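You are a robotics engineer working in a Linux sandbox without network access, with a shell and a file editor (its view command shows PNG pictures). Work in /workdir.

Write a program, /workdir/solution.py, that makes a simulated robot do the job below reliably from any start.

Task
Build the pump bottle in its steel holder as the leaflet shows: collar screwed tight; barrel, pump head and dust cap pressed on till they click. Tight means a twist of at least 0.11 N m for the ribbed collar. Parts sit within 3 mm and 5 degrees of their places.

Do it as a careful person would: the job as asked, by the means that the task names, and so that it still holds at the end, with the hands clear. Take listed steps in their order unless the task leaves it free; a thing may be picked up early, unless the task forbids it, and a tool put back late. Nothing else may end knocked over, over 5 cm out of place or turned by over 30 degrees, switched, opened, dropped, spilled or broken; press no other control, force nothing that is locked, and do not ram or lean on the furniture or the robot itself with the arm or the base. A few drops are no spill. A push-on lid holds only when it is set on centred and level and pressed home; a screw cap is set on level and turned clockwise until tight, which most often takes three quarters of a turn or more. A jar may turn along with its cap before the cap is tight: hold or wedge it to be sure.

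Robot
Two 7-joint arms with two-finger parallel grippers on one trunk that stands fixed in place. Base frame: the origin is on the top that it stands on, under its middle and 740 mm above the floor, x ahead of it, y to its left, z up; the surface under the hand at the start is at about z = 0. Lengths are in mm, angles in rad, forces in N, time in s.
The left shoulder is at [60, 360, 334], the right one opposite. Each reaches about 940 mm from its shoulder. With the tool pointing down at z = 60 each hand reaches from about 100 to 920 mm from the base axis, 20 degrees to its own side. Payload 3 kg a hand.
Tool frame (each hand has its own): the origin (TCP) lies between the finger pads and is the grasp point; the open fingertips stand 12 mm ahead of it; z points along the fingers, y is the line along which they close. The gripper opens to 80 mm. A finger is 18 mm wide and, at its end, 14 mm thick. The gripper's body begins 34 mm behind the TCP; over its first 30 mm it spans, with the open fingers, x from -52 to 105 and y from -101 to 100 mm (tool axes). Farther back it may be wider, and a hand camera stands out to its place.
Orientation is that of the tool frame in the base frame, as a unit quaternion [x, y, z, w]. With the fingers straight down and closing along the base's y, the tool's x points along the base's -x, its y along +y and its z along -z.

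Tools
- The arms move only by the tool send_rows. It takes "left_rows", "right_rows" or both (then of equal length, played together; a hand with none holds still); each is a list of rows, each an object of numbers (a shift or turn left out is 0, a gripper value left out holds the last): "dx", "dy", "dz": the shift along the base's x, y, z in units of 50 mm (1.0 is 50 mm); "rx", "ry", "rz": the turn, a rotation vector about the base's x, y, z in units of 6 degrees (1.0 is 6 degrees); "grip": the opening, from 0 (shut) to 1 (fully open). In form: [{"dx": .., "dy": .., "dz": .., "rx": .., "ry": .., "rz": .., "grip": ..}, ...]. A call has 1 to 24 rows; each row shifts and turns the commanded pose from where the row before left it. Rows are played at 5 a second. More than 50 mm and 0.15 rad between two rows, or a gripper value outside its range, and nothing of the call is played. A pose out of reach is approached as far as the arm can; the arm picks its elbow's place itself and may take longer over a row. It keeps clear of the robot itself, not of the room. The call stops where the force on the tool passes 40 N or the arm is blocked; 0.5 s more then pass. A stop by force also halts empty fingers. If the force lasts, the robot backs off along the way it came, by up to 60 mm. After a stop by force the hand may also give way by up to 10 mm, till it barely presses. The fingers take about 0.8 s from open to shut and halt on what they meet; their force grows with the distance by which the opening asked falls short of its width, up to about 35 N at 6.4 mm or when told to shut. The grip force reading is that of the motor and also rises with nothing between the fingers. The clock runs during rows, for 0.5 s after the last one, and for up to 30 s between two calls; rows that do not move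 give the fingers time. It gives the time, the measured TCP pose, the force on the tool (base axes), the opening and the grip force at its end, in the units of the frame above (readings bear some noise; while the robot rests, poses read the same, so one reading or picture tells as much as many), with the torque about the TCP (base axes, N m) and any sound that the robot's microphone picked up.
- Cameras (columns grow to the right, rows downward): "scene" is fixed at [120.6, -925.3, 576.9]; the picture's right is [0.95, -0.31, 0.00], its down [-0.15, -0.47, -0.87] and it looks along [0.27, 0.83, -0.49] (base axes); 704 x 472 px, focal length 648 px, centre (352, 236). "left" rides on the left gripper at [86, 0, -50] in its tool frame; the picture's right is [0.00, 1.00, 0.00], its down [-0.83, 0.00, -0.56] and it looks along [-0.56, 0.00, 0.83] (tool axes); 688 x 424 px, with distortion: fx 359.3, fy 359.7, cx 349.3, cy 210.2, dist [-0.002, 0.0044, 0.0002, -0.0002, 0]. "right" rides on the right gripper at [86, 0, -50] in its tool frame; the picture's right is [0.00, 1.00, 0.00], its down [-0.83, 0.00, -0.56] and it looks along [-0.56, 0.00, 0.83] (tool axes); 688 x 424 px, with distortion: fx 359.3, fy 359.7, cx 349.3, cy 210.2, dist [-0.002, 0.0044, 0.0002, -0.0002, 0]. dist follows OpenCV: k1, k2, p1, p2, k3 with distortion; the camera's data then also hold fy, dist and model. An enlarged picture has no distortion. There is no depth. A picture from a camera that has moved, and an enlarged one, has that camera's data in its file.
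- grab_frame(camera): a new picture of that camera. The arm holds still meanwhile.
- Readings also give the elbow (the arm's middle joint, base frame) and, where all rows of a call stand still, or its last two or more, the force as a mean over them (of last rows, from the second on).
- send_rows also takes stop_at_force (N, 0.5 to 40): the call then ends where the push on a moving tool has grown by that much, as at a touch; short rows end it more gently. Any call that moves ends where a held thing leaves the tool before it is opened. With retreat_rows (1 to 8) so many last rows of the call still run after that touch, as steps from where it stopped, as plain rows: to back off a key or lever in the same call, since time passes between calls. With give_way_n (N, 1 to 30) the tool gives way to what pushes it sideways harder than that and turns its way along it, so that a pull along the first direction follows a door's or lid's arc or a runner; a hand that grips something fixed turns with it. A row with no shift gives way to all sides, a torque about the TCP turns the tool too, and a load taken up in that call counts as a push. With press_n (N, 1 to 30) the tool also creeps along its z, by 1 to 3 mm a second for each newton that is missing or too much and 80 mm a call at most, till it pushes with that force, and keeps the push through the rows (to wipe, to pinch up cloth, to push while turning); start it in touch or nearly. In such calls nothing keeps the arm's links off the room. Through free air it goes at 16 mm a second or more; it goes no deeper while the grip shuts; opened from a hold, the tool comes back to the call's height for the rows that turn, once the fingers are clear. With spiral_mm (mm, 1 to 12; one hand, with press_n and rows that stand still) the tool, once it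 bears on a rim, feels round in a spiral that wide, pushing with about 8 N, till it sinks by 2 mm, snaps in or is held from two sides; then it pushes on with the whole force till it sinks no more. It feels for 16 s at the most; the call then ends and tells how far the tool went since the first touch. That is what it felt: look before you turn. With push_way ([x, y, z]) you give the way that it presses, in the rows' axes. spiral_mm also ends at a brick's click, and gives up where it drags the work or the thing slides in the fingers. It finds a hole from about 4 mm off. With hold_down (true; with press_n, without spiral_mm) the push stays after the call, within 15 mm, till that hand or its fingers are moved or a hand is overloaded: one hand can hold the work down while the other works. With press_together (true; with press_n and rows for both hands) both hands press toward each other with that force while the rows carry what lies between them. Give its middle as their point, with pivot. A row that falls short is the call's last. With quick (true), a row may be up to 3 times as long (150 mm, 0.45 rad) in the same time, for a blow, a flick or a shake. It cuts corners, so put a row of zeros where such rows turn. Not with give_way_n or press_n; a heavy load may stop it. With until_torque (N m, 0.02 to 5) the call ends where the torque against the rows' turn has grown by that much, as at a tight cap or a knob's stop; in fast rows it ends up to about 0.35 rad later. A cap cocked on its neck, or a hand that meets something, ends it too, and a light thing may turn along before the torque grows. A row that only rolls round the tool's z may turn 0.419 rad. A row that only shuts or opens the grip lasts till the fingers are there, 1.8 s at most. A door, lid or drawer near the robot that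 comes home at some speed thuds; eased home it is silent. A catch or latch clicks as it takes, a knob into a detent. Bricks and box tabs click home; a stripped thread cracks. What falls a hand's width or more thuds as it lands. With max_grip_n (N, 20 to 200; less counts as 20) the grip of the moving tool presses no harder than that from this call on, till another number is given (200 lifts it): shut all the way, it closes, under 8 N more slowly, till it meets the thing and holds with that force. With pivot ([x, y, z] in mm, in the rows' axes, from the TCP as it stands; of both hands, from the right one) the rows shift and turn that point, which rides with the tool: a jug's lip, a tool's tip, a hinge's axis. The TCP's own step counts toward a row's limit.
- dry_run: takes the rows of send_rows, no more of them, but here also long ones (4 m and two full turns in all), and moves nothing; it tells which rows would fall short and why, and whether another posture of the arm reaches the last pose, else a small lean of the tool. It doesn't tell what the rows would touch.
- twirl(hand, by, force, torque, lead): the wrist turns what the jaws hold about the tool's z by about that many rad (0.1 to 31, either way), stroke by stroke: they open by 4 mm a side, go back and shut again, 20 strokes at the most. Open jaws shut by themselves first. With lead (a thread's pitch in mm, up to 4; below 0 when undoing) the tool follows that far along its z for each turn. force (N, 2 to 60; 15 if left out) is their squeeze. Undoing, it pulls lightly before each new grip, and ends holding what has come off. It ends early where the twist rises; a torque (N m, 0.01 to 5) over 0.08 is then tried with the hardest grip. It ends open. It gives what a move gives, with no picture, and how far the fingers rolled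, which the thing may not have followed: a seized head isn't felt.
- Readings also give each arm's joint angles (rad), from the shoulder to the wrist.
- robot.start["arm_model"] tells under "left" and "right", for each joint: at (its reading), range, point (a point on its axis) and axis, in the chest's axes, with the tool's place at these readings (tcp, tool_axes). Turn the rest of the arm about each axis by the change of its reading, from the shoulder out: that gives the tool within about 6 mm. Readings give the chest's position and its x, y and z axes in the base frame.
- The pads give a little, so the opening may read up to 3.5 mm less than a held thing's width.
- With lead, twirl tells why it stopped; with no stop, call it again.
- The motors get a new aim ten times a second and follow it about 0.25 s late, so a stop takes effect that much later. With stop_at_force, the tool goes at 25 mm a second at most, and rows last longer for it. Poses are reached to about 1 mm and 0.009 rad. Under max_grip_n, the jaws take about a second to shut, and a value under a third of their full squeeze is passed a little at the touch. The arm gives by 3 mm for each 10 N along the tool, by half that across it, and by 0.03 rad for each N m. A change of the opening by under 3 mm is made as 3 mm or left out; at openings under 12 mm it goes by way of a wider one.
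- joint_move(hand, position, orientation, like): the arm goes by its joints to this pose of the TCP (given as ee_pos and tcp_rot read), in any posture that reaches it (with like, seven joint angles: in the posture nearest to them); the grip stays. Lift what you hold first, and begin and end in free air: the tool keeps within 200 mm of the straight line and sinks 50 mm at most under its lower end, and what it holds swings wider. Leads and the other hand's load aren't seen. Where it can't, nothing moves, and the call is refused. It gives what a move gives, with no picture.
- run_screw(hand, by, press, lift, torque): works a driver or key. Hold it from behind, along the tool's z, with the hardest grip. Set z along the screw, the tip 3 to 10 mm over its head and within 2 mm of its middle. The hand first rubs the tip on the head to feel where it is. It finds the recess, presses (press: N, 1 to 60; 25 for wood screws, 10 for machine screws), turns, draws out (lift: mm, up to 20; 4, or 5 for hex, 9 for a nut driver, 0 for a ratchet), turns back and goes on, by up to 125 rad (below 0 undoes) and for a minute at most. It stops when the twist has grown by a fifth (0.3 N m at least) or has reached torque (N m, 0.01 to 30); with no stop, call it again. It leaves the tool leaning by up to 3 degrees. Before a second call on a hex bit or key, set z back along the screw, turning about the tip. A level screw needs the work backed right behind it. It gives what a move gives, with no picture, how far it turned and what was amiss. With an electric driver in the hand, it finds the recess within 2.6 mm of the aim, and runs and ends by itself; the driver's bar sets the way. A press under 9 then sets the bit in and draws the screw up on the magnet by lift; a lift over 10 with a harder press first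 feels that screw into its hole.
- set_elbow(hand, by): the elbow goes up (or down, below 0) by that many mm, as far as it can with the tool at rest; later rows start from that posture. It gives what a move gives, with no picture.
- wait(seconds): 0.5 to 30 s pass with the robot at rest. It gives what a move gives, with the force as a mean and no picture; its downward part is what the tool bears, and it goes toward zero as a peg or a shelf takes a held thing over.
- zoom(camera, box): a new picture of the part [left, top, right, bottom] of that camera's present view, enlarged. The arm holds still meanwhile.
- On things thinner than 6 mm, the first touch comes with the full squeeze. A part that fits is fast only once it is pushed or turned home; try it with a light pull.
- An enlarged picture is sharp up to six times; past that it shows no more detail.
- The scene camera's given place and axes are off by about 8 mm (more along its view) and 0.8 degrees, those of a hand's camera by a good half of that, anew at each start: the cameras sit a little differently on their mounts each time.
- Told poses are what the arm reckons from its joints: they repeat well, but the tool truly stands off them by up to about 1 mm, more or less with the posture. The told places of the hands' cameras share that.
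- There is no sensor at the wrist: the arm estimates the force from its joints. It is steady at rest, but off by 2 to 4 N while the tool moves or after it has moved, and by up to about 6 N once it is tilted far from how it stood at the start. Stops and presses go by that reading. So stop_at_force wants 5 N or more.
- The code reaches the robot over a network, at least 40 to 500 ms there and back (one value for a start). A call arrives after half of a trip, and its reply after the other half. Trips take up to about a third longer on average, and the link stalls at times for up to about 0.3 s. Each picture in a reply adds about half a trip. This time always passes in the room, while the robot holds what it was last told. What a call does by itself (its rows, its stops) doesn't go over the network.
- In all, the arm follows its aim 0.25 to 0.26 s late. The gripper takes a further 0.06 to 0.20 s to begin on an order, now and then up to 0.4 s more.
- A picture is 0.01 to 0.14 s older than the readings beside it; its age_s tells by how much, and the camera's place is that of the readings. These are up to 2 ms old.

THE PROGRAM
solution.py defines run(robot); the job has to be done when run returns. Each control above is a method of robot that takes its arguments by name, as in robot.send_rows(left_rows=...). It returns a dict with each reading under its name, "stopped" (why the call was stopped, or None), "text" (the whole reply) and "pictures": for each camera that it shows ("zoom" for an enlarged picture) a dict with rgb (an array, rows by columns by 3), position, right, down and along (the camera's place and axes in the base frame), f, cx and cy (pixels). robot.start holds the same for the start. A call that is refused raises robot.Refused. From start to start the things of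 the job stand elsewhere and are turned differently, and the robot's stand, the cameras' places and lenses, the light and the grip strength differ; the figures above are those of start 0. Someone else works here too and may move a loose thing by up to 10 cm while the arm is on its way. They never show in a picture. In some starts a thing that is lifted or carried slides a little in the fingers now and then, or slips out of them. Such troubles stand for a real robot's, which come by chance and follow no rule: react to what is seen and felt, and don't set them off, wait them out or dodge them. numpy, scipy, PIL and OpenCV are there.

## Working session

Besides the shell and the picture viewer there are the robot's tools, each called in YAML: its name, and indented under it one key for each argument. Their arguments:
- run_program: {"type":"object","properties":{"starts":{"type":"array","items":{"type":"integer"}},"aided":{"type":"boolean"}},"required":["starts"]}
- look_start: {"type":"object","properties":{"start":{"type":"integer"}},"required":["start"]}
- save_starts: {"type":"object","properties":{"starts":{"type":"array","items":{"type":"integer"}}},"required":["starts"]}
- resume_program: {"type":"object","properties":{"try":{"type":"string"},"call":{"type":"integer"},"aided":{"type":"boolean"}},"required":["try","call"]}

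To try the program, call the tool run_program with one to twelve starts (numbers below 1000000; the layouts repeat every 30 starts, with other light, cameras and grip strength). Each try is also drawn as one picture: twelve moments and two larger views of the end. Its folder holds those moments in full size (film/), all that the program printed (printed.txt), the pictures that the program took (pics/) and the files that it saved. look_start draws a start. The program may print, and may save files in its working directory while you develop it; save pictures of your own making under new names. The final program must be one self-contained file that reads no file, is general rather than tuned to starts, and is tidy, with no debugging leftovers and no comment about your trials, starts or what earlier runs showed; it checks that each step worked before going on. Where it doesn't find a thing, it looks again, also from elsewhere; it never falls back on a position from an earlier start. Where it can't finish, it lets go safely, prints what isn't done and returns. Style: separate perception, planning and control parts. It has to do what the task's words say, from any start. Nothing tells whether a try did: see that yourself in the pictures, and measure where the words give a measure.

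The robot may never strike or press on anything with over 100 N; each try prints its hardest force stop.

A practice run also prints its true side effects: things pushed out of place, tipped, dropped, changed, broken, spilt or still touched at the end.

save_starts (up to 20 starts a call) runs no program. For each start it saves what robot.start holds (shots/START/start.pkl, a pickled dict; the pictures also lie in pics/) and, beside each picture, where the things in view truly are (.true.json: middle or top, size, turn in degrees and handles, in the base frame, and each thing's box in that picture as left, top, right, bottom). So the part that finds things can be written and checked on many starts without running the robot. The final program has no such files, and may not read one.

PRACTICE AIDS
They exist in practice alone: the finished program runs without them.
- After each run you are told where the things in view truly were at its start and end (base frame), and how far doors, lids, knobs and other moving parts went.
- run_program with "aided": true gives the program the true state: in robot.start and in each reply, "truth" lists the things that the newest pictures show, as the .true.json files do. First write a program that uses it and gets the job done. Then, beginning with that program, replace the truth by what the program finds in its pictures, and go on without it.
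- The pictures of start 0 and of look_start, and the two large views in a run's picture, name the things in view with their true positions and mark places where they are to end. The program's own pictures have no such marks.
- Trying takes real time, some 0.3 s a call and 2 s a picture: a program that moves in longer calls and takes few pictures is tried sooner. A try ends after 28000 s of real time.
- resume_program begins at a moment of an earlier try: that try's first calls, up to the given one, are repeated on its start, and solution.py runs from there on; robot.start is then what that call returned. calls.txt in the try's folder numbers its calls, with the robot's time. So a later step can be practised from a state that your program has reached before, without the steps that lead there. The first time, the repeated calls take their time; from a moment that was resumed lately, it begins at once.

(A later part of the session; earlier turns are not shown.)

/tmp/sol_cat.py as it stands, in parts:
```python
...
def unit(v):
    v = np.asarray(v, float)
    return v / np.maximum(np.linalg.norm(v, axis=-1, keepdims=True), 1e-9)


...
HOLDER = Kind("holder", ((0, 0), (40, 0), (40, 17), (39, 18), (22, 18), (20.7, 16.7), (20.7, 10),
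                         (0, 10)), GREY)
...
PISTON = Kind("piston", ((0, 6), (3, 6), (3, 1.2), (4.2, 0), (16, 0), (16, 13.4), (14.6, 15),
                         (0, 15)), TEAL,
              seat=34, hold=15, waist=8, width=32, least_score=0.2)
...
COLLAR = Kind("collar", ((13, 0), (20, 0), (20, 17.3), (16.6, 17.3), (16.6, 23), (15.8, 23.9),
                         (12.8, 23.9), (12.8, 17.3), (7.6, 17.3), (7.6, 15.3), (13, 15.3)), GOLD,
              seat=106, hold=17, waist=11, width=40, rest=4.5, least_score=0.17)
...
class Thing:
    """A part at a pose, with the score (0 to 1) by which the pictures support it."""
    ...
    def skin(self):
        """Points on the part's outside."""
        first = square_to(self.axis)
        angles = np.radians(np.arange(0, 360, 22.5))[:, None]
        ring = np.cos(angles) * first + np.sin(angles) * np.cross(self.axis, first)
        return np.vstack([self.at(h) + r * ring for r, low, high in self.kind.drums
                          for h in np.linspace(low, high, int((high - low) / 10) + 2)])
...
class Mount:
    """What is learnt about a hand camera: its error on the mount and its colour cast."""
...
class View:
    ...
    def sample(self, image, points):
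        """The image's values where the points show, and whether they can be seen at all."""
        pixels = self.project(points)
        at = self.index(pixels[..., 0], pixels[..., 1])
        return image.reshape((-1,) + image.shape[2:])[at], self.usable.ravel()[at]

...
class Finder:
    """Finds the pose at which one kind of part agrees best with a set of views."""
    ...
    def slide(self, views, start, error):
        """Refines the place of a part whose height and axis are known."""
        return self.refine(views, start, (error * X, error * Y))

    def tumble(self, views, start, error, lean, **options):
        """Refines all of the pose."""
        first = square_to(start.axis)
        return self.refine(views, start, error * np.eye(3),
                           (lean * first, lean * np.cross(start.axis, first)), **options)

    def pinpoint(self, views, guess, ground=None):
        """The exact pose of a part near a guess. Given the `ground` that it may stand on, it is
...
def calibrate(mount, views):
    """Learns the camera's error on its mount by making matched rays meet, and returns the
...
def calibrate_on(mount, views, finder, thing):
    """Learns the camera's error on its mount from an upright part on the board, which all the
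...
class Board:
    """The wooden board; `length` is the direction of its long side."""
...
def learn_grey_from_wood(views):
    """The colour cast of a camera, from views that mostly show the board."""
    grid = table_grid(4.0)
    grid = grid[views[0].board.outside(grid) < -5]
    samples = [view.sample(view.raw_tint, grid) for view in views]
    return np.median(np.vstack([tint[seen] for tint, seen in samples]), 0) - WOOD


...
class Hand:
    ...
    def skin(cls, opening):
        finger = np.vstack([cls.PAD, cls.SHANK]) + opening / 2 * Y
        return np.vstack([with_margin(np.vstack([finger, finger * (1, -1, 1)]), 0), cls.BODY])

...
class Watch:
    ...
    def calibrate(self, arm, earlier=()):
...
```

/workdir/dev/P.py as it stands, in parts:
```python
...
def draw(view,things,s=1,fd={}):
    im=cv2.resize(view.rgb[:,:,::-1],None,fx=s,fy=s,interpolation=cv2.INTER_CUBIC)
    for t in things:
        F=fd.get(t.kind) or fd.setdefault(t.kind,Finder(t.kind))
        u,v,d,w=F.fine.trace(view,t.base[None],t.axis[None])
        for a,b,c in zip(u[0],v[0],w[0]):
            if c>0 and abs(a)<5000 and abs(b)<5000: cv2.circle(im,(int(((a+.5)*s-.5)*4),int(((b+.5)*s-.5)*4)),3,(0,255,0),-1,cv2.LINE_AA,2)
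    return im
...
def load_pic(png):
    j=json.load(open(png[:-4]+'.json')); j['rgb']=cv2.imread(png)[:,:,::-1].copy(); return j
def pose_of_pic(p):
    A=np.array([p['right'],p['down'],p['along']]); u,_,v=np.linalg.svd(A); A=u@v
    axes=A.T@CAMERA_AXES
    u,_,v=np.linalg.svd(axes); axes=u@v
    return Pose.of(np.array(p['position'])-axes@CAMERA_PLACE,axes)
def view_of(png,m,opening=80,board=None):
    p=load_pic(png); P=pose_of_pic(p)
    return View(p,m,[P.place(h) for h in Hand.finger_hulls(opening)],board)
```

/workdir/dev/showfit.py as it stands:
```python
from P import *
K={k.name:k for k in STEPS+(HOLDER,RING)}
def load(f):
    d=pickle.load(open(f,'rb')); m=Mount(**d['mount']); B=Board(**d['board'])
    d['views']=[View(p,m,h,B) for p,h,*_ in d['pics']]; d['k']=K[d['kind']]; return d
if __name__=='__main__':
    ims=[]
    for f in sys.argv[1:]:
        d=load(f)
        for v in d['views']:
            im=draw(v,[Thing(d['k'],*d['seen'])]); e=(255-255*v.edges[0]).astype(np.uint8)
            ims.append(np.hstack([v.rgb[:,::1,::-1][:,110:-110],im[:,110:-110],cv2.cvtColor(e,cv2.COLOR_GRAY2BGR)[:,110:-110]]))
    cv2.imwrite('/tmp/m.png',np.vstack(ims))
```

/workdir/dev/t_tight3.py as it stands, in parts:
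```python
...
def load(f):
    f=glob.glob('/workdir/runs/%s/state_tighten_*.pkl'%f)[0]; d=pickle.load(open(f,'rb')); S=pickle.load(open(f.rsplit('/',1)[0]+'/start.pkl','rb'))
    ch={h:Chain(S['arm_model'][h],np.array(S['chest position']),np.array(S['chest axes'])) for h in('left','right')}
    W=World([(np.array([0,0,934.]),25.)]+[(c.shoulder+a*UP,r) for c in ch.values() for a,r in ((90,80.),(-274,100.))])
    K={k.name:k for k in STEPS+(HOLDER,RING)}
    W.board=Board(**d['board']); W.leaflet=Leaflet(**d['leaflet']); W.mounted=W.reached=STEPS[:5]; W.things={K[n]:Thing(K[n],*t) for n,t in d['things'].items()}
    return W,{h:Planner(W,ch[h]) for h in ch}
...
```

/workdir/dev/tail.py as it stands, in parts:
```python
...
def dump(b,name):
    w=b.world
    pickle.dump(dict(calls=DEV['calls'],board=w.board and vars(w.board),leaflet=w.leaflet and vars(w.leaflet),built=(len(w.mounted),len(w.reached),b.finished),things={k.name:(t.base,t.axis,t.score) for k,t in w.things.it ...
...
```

```bash
cd /workdir; cat > dev/sheet.py <<'E'
import cv2,glob,numpy as np,sys
d,a,b=sys.argv[1],int(sys.argv[2]),int(sys.argv[3]); w=int(sys.argv[4]) if len(sys.argv)>4 else 344; cols=1376//w
n=lambda f:int(f.split('/')[-1].split('_')[0])
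rows=[]
for f in sorted(glob.glob('/workdir/runs/'+d+'/pics/*.png'),key=n):
    if a<=n(f)<=b:
        im=cv2.resize(cv2.imread(f),(w,w*424//688),interpolation=cv2.INTER_AREA); cv2.putText(im,f.split('/')[-1][:-4],(5,18),0,0.55,(0,0,255),2); rows.append(im)
while len(rows)%cols: rows.append(rows[0]*0)
cv2.imwrite('/tmp/m.png',np.vstack([np.hstack(rows[i:i+cols]) for i in range(0,len(rows),cols)]))
E
ls runs/048_start335/pics/*.png | xargs -n1 basename | sed 's/.png//' | tr '\n' ' ' | cut -c1-1300; python dev/sheet.py 048_start335 730 2000
```

```text
000_left 000_right 000_scene 010_left 013_left 017_left 020_left 024_left 027_left 031_left 035_zoom 039_zoom 043_zoom 046_zoom 050_zoom 054_zoom 060_zoom 075_left 079_left 083_left 086_left 089_left 093_left 097_left 101_zoom 104_zoom 110_zoom 122_zoom 123_zoom 142_zoom 145_zoom 148_zoom 152_zoom 157_zoom 168_zoom 169_zoom 181_zoom 185_zoom 188_zoom 191_zoom 194_zoom 198_zoom 201_zoom 204_zoom 213_left 216_left 219_left 223_left 226_left 229_left 232_left 236_zoom 239_zoom 242_zoom 245_zoom 251_zoom 272_left 275_left 287_left 290_left 293_left 296_left 299_left 303_zoom 306_zoom 309_zoom 312_zoom 315_zoom 319_zoom 322_zoom 325_zoom 332_left 336_left 339_left 342_left 345_left 348_left 351_left 355_zoom 358_zoom 361_zoom 364_zoom 367_zoom 370_zoom 377_left 380_left 383_left 386_left 389_left 392_left 395_left 399_zoom 402_zoom 405_zoom 408_zoom 411_zoom 415_zoom 446_zoom 449_zoom 452_zoom 456_zoom 459_zoom 462_zoom 471_left 474_left 485_left 488_left 491_left 494_left 497_left 501_zoom 504_zoom 507_zoom 510_zoom 513_zoom 516_zoom 519_zoom 522_zoom 529_left 532_left 535_left 538_left 541_left 544_left 547_left 550_zoom 554_zoom 557_zoom 560_zoom 563_zoom 566_zoom 569_zoom 573_zoom 583_left 586_left 589_left 592_left 595_left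 598_left 601_left 604_zoom 607_zoom 611_zoom 614_zoom 61
```

View /tmp/m.png

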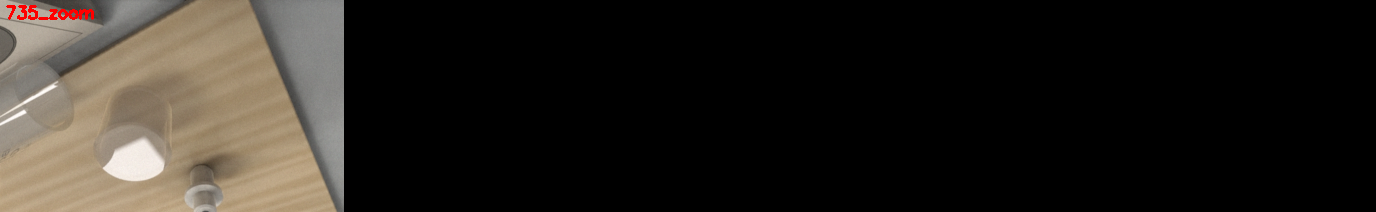

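```bash
cd /workdir && python dev/sheet.py 048_start335 272 370
```

```text
(no output)
```

View /tmp/m.png

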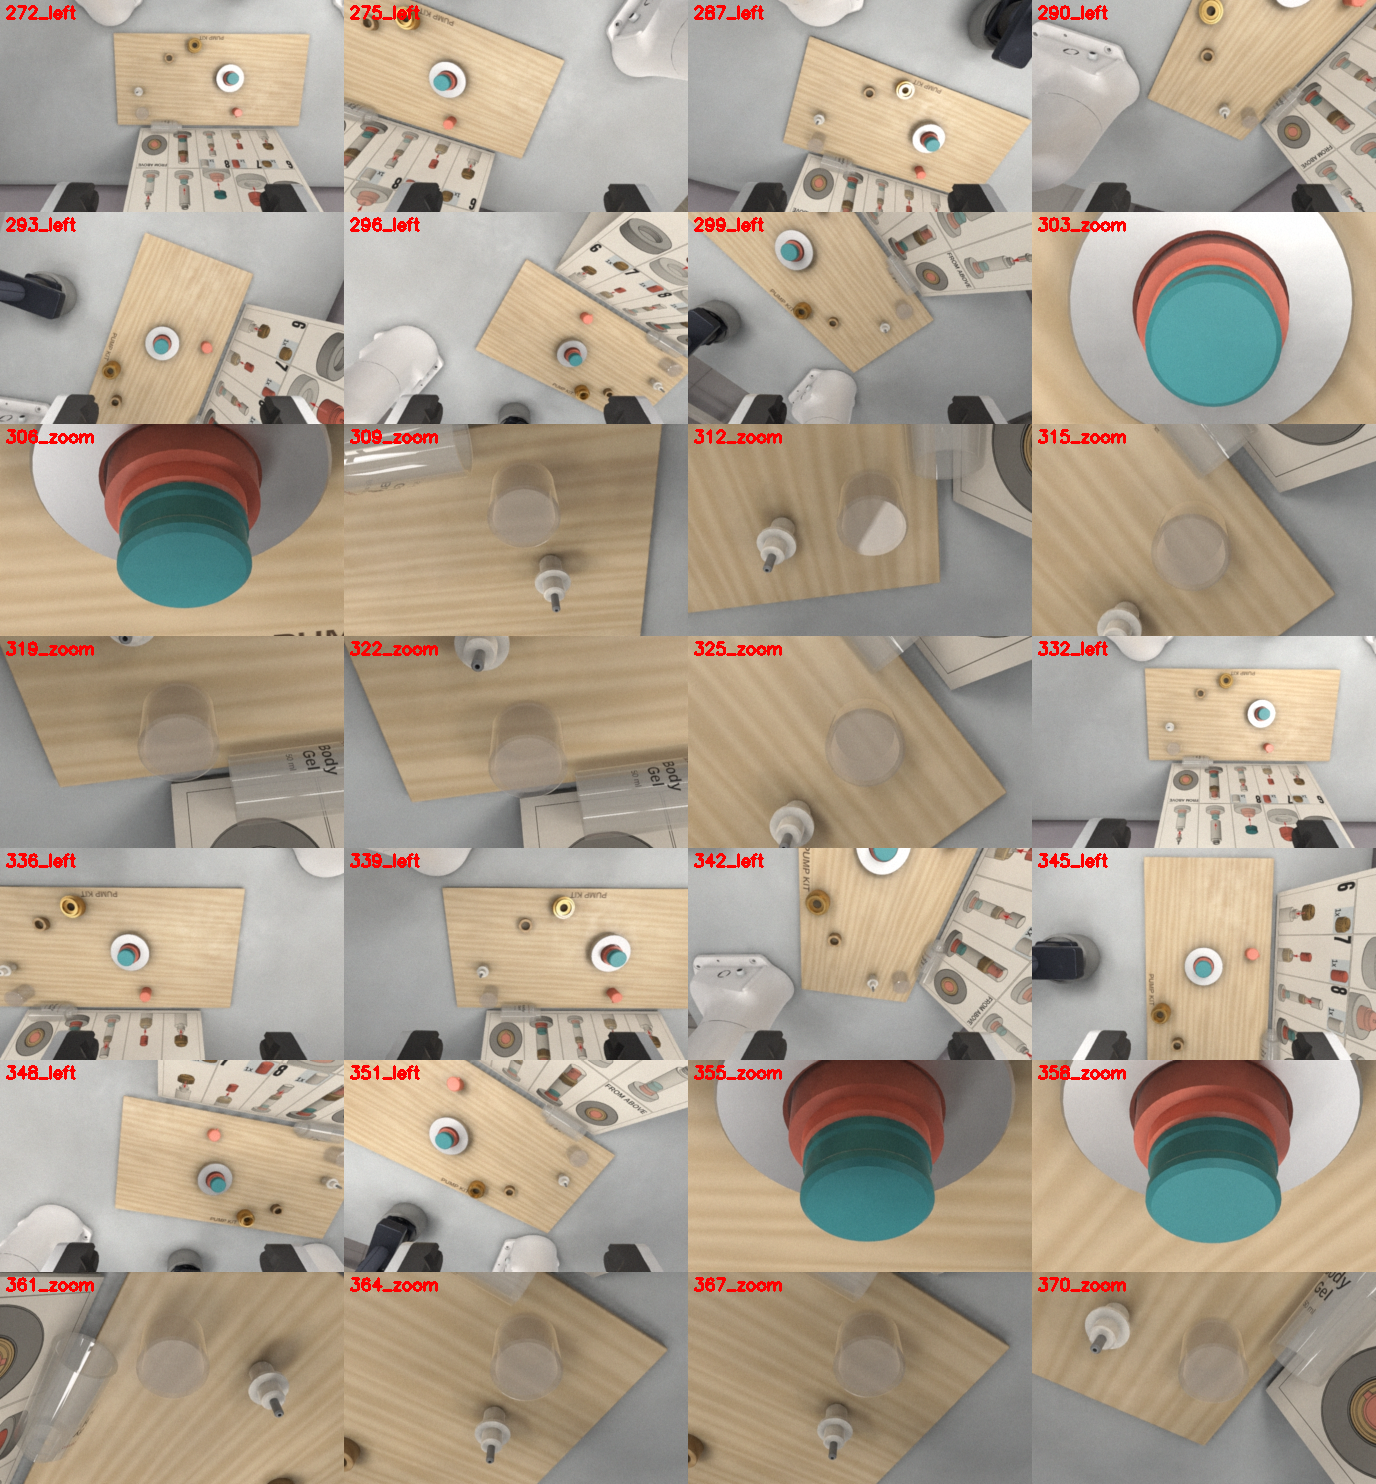

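```bash
cd /workdir && ls runs/048_start342/pics/*.png | xargs -n1 basename | sed 's/.png//' | sort -n | tr '\n' ' ' | cut -c330-1200; python dev/sheet.py 048_start342 330 480 275
```

```text
_zoom 247_zoom 250_zoom 258_zoom 267_zoom 287_zoom 290_zoom 294_zoom 305_zoom 306_zoom 326_zoom 329_zoom 332_zoom 340_zoom 356_zoom 359_zoom 363_zoom 366_zoom 369_zoom 372_zoom 379_zoom 391_left 394_left 400_left 403_left 406_left 409_left 412_left 415_zoom 419_zoom 422_zoom 427_zoom 437_zoom 440_zoom 445_zoom 457_left 460_left 476_left 479_left 482_left 485_left 488_zoom 492_zoom 495_zoom 502_zoom 523_zoom 526_zoom 531_zoom 543_left 546_left 551_left 554_left 557_left 560_left 563_left 566_zoom 569_zoom 573_zoom 577_zoom 586_zoom 589_zoom 594_zoom 606_left 609_left 614_left 617_left 620_left 623_left 626_left 630_zoom 633_zoom 636_zoom 642_zoom 649_zoom 652_zoom 657_zoom 669_left 672_left 688_left 691_left 694_left 697_left 700_zoom 704_zoom 707_zoom 714_zoom 721_zoom 724_zoom 729_zoom 741_left 744_left 749_left 752_left 755_left 758_left 761_left 764_zoom 7
```

View /tmp/m.png

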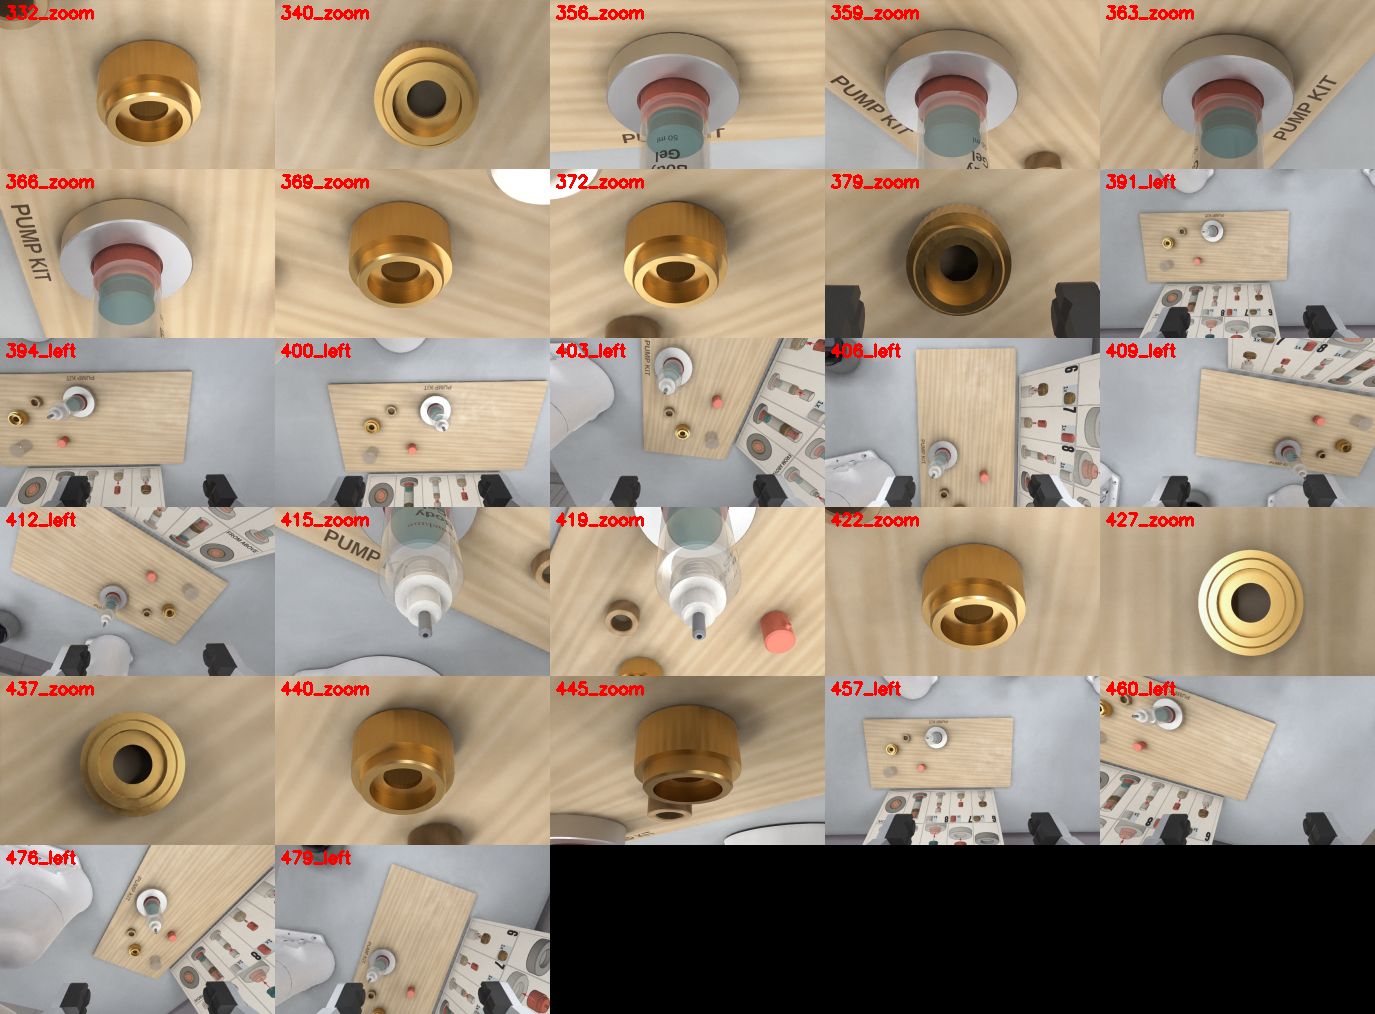

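```bash
cd /workdir/dev && cat > t_342.py <<'E'
from P import *
D='../runs/048_start342/pics/%03d_zoom.png'
b=Board(np.array([337,-270,9.]),Y,np.array([278,135.]))
m=Mount(); V=lambda n,o=80:view_of(D%n,m,o,b)
vs=[V(n) for n in (356,359,363,366)]
for n in (356,359,363,366,369,372,379,437,440,445,523,526,531,586,589,594,649,652,657):
    p=pose_of_pic(load_pic(D%n)); print(n,p.position.round(),'%.0f %.0f'%(p.yaw,p.tilt),end=' | ')
print()
m.grey=learn_grey_from_wood(vs)
H=Finder(HOLDER); h=Thing(HOLDER,np.array([272.5,-276,9.]))
for v in vs: print(v.sample(v.rgb,h.skin())[1].mean().round(2),end=' ')
r=calibrate_on(m,vs,H,h); print('holder',r.base,r.score,m.shift,np.degrees(m.turn))
F=Finder(COLLAR); c=Thing(COLLAR,np.array([314,-445,9.]))
for a,bb,s in ((369,372,379),(437,440,445),(523,526,531),(586,589,594)):
    t=F.pinpoint([V(a),V(bb)],c,9.0); u=F.slide([V(s,54)],t,2.0); print(t.base,round(t.score,2),'still',u.base-t.base,round(u.score,2))
E
OMP_NUM_THREADS=1 python t_342.py
```

```text
356 [ 456. -293.  235.] 175 -15 | 359 [ 378. -127.  236.] -125 -15 | 363 [ 351. -444.  236.] 115 -15 | 366 [289. -94. 236.] -95 -15 | 369 [ 426. -393.  186.] -155 -15 | 372 [ 414. -516.  186.] 144 -15 | 379 [ 316. -446.   74.] -35 30 | 437 [ 349. -469.  109.] -35 35 | 440 [ 365. -557.  186.] 115 -15 | 445 [ 317. -444.   73.] 135 -30 | 523 [ 351. -470.  107.] -35 35 | 526 [ 366. -556.  187.] 115 -15 | 531 [ 316. -445.   74.] 135 -30 | 586 [ 350. -470.  108.] -35 35 | 589 [ 365. -558.  187.] 115 -15 | 594 [ 316. -444.   72.] 135 -30 | 649 [ 350. -470.  106.] -35 35 | 652 [ 366. -556.  186.] 115 -15 | 657 [ 316. -447.   74.] 135 -30 | 
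1.0 1.0 1.0 1.0 holder [ 272.07 -274.83    9.  ] 0.3012216355670451 [ 3.23 -1.93  0.63] [-0.26 -0.4  -0.  ]
[ 313.46 -444.68    9.  ] 0.32 still [1.56 2.73 0.  ] 0.41
[ 314.05 -441.94    9.  ] 0.28 still [-2.67 -3.29  0.  ] 0.46
[ 314.19 -442.2     9.  ] 0.27 still [-2.58 -3.04  0.  ] 0.45
[ 314.32 -442.24    9.  ] 0.28 still [-2.53 -3.3   0.  ] 0.46
```

```bash
cd /workdir && python dev/sheet.py 048_start348 90 330 229
```

```text
(no output)
```

View /tmp/m.png

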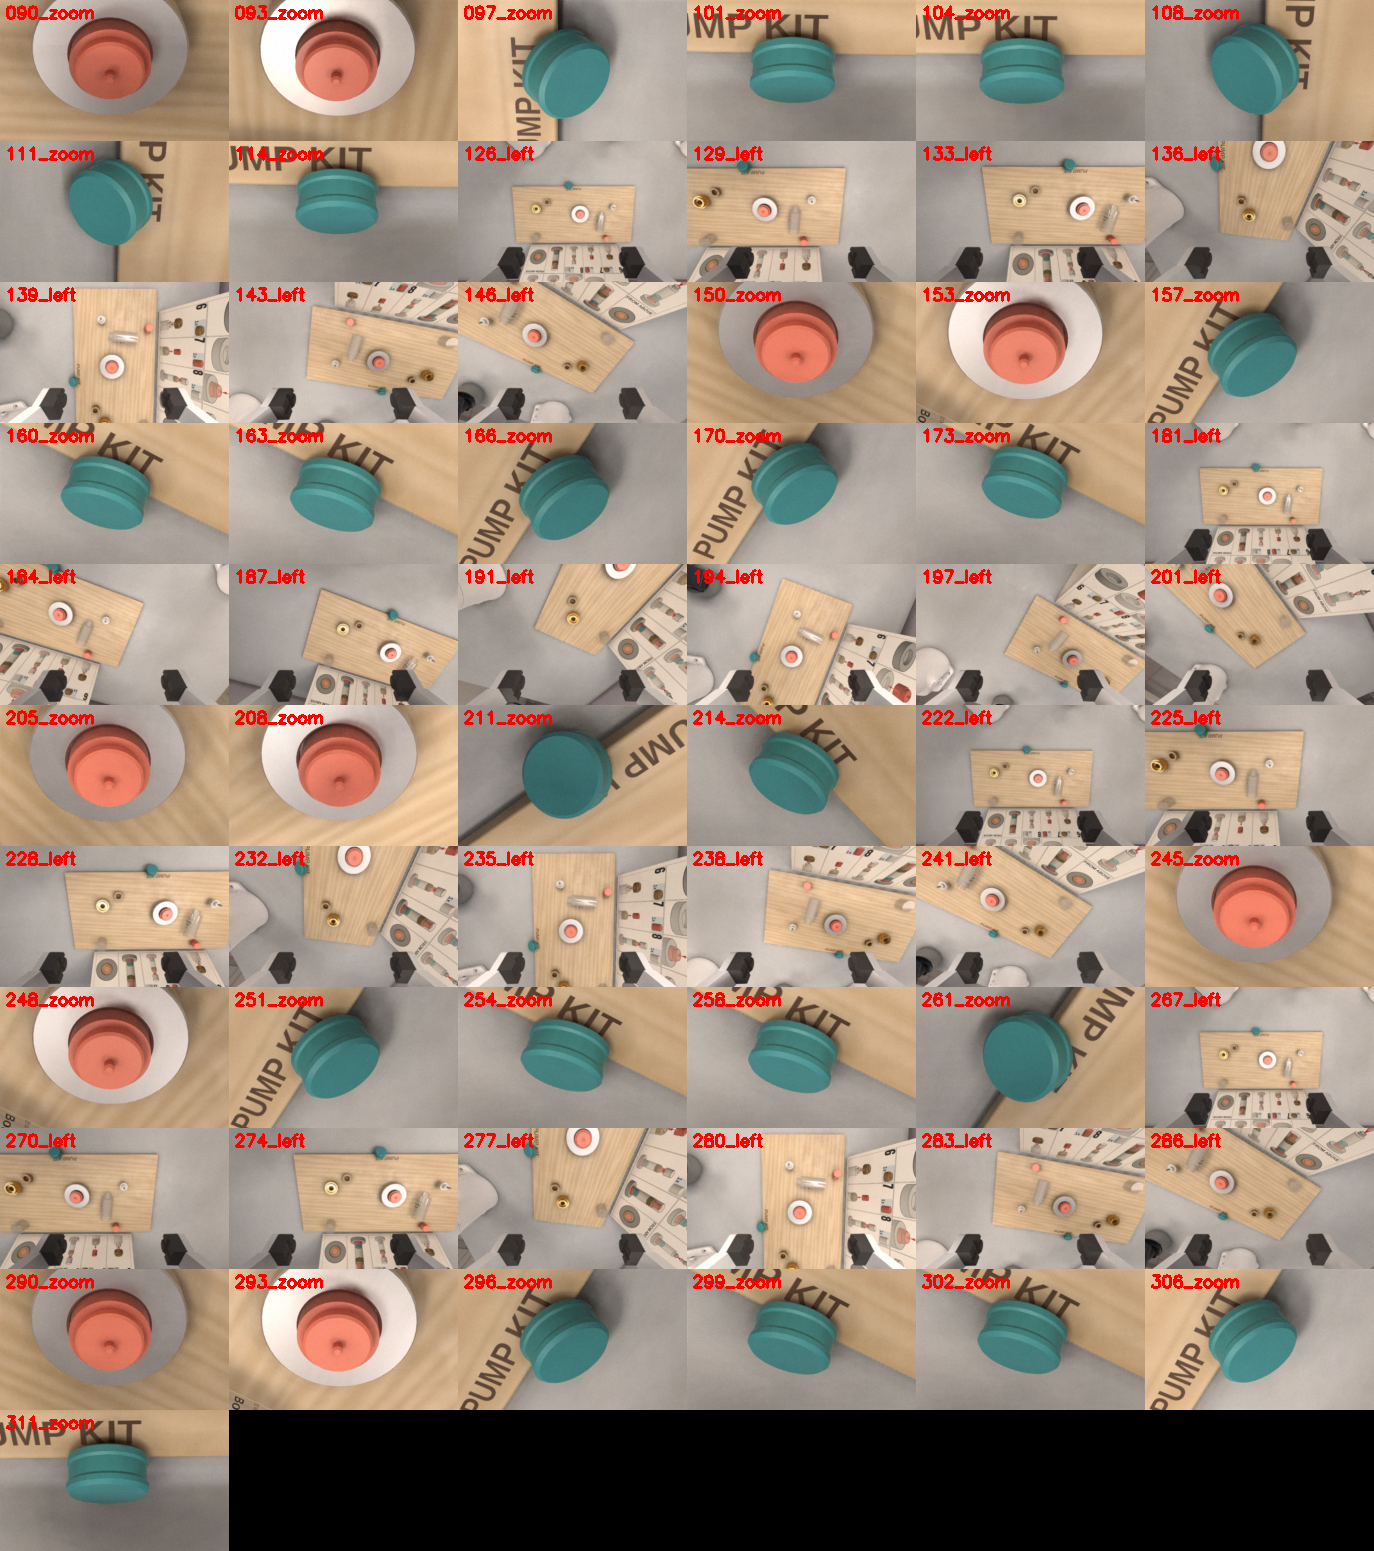

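```bash
cd /workdir/dev && cat rims.py | head -40; cat > t_348.py <<'E'
from P import *
D='../runs/048_start348/pics/%03d_zoom.png'
b=Board(np.array([387,-170,9.]),Y,np.array([278,135.]))
import os
if os.path.exists('/tmp/m348.pkl'): m=Mount(**pickle.load(open('/tmp/m348.pkl','rb')))
else:
    m=Mount(); n=lambda f:int(f.split('/')[-1].split('_')[0])
    L=[f for f in sorted(glob.glob('../runs/048_start348/pics/*_left.png'),key=n) if n(f)>0][:7]; Z=sorted(glob.glob('../runs/048_start348/pics/*_zoom.png'),key=n)[:4]
    vs=[view_of(f,m,80,b) for f in L]; calibrate(m,vs); zs=[view_of(f,m,80,b) for f in Z]; m.grey=learn_grey_from_wood(zs)
    print(calibrate_on(m,vs+zs,Finder(HOLDER),Thing(HOLDER,np.array([377,-140,9.]))).base,m.shift); pickle.dump(vars(m),open('/tmp/m348.pkl','wb'))
V=lambda n,o=54:view_of(D%n,m,o,b)
if __name__=='__main__':
    F=Finder(PISTON); vs=[V(n) for n in (97,101,108,211,214)]
    ax=unit([-0.4,0,0.92]); t=F.tumble(vs,Thing(PISTON,np.array([248,-193,15.])-7.5*ax,ax),3,0.2); print(t.middle,t.axis,t.lean,t.score)
    cv2.imwrite('/tmp/m.png',np.vstack([np.hstack([vs[1].rgb[:,:,::-1],draw(vs[1],[t])]),np.hstack([vs[4].rgb[:,:,::-1],draw(vs[4],[t])])]))
E
OMP_NUM_THREADS=1 python t_348.py
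```

```text
from showfit import *
def rim_map(views,t,rs,hs):
    a=np.linspace(0,2*np.pi,72,endpoint=False); e1=square_to(t.axis); e2=np.cross(t.axis,e1)
    ring=np.cos(a)[:,None]*e1+np.sin(a)[:,None]*e2; tan=-np.sin(a)[:,None]*e1+np.cos(a)[:,None]*e2
    P=t.base+hs[:,None,None,None]*t.axis+rs[None,:,None,None]*ring
    out=0
    for v in views:
        p=v.project(P); q=v.project(P+0.1*tan)-p
        bins=np.round(np.arctan2(q[...,1],q[...,0])*EDGE_BINS/np.pi).astype(int)%EDGE_BINS
        at=v.index(p[...,0],p[...,1]); out=out+(v.edge_map(0.2*v.scale(t.base))[at*EDGE_BINS+bins]*v.usable.ravel()[at]).mean(-1)
    return out/len(views)
ims=[]
for k in STEPS:
    rs=np.arange(1.5,k.radius+3,.1); hs=np.arange(-4,k.height+4,.1); tot=0;n=0; F=Finder(k)
    for f in sorted(sum((glob.glob(f'/workdir/runs/{r}*/fit*.pkl') for r in sys.argv[1:]),[])):
        d=pickle.load(open(f,'rb'))
        if d['kind']!=k.name or d['tag']!='examine' or abs(d['seen'][0][2]-9)>.01 or d['seen'][2]<.11: continue
        d=load(f); t=Thing(k,*d['seen']); 
        # axis from the free fit
        t2=F.refine(d['views'],t,1.5*np.eye(3)); t=Thing(k,np.r_[t2.base[:2],9]); print(k.name,'free z %.2f s %.2f'%(t2.base[2]-9,t2.score),end=' | ')
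        tot=tot+rim_map(d['views'],t,rs,hs); n+=1
    if not n: continue
    m=tot/n; mx=cv2.dilate(m.astype(np.float32),np.ones((15,15))); pk=np.argwhere((m.astype(np.float32)>=mx)&(m>.11))
    print('\n  ',k.name,sorted([(round(float(rs[j]),1),round(float(hs[i]),1),round(float(m[i,j]),2)) for i,j in pk],key=lambda x:-x[2])[:12])
    im=cv2.applyColorMap(np.clip(m*600,0,255).astype(np.uint8),cv2.COLORMAP_INFERNO)
    pts=np.array([[(r-1.5)*10,(h+4)*10] for r,h in k.profile]).astype(np.int32); cv2.polylines(im,[pts],True,(0,255,0),1)
    ims.append(np.vstack([np.zeros((980-len(im),)+im.shape[1:],np.uint8),im[::-1]]))
cv2.imwrite('/tmp/m.png',np.hstack(ims))
[ 376.86 -140.42    9.  ] [ 1.82  3.47 -0.08]
[ 247.69 -193.3    14.98] [-0.56  0.01  0.83] 34.05729821634557 0.35442607549880467
```

View /tmp/m.png

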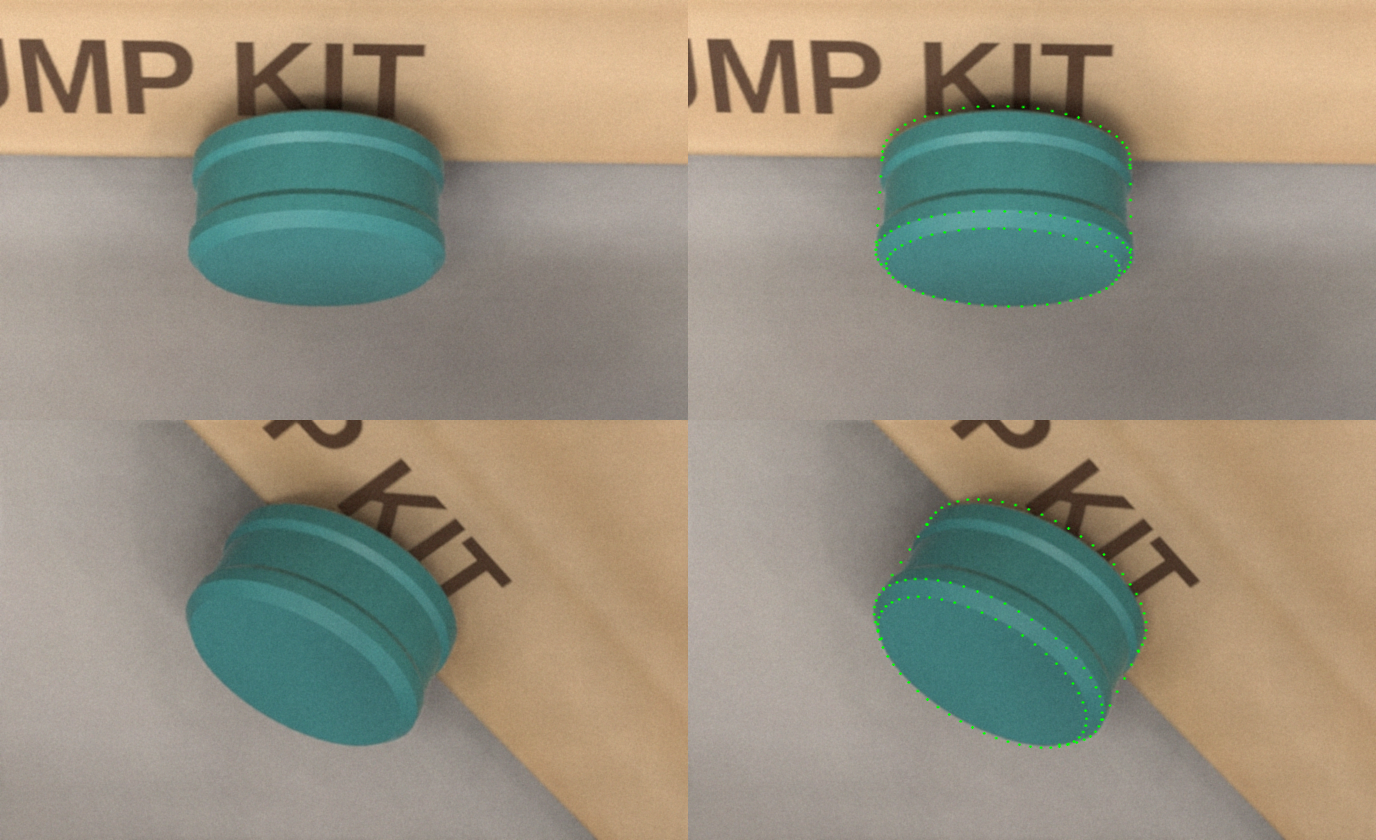

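```bash
cd /workdir && cmp solution.py final_v1.py && echo same && wc -l solution.py src/* && ls runs | tail -20
```

```text
same
  2137 solution.py
   179 src/00_parts.py
   538 src/10_perception.py
   685 src/20_planning.py
   735 src/30_control.py
  4274 total
045_start67
045_start73
045_start89
046_start67
047_start300
047_start303
047_start306
047_start311
047_start316
047_start322
047_start325
047_start329
048_start331
048_start335
048_start338
048_start342
048_start345
048_start348
048_start350
048_start357
```

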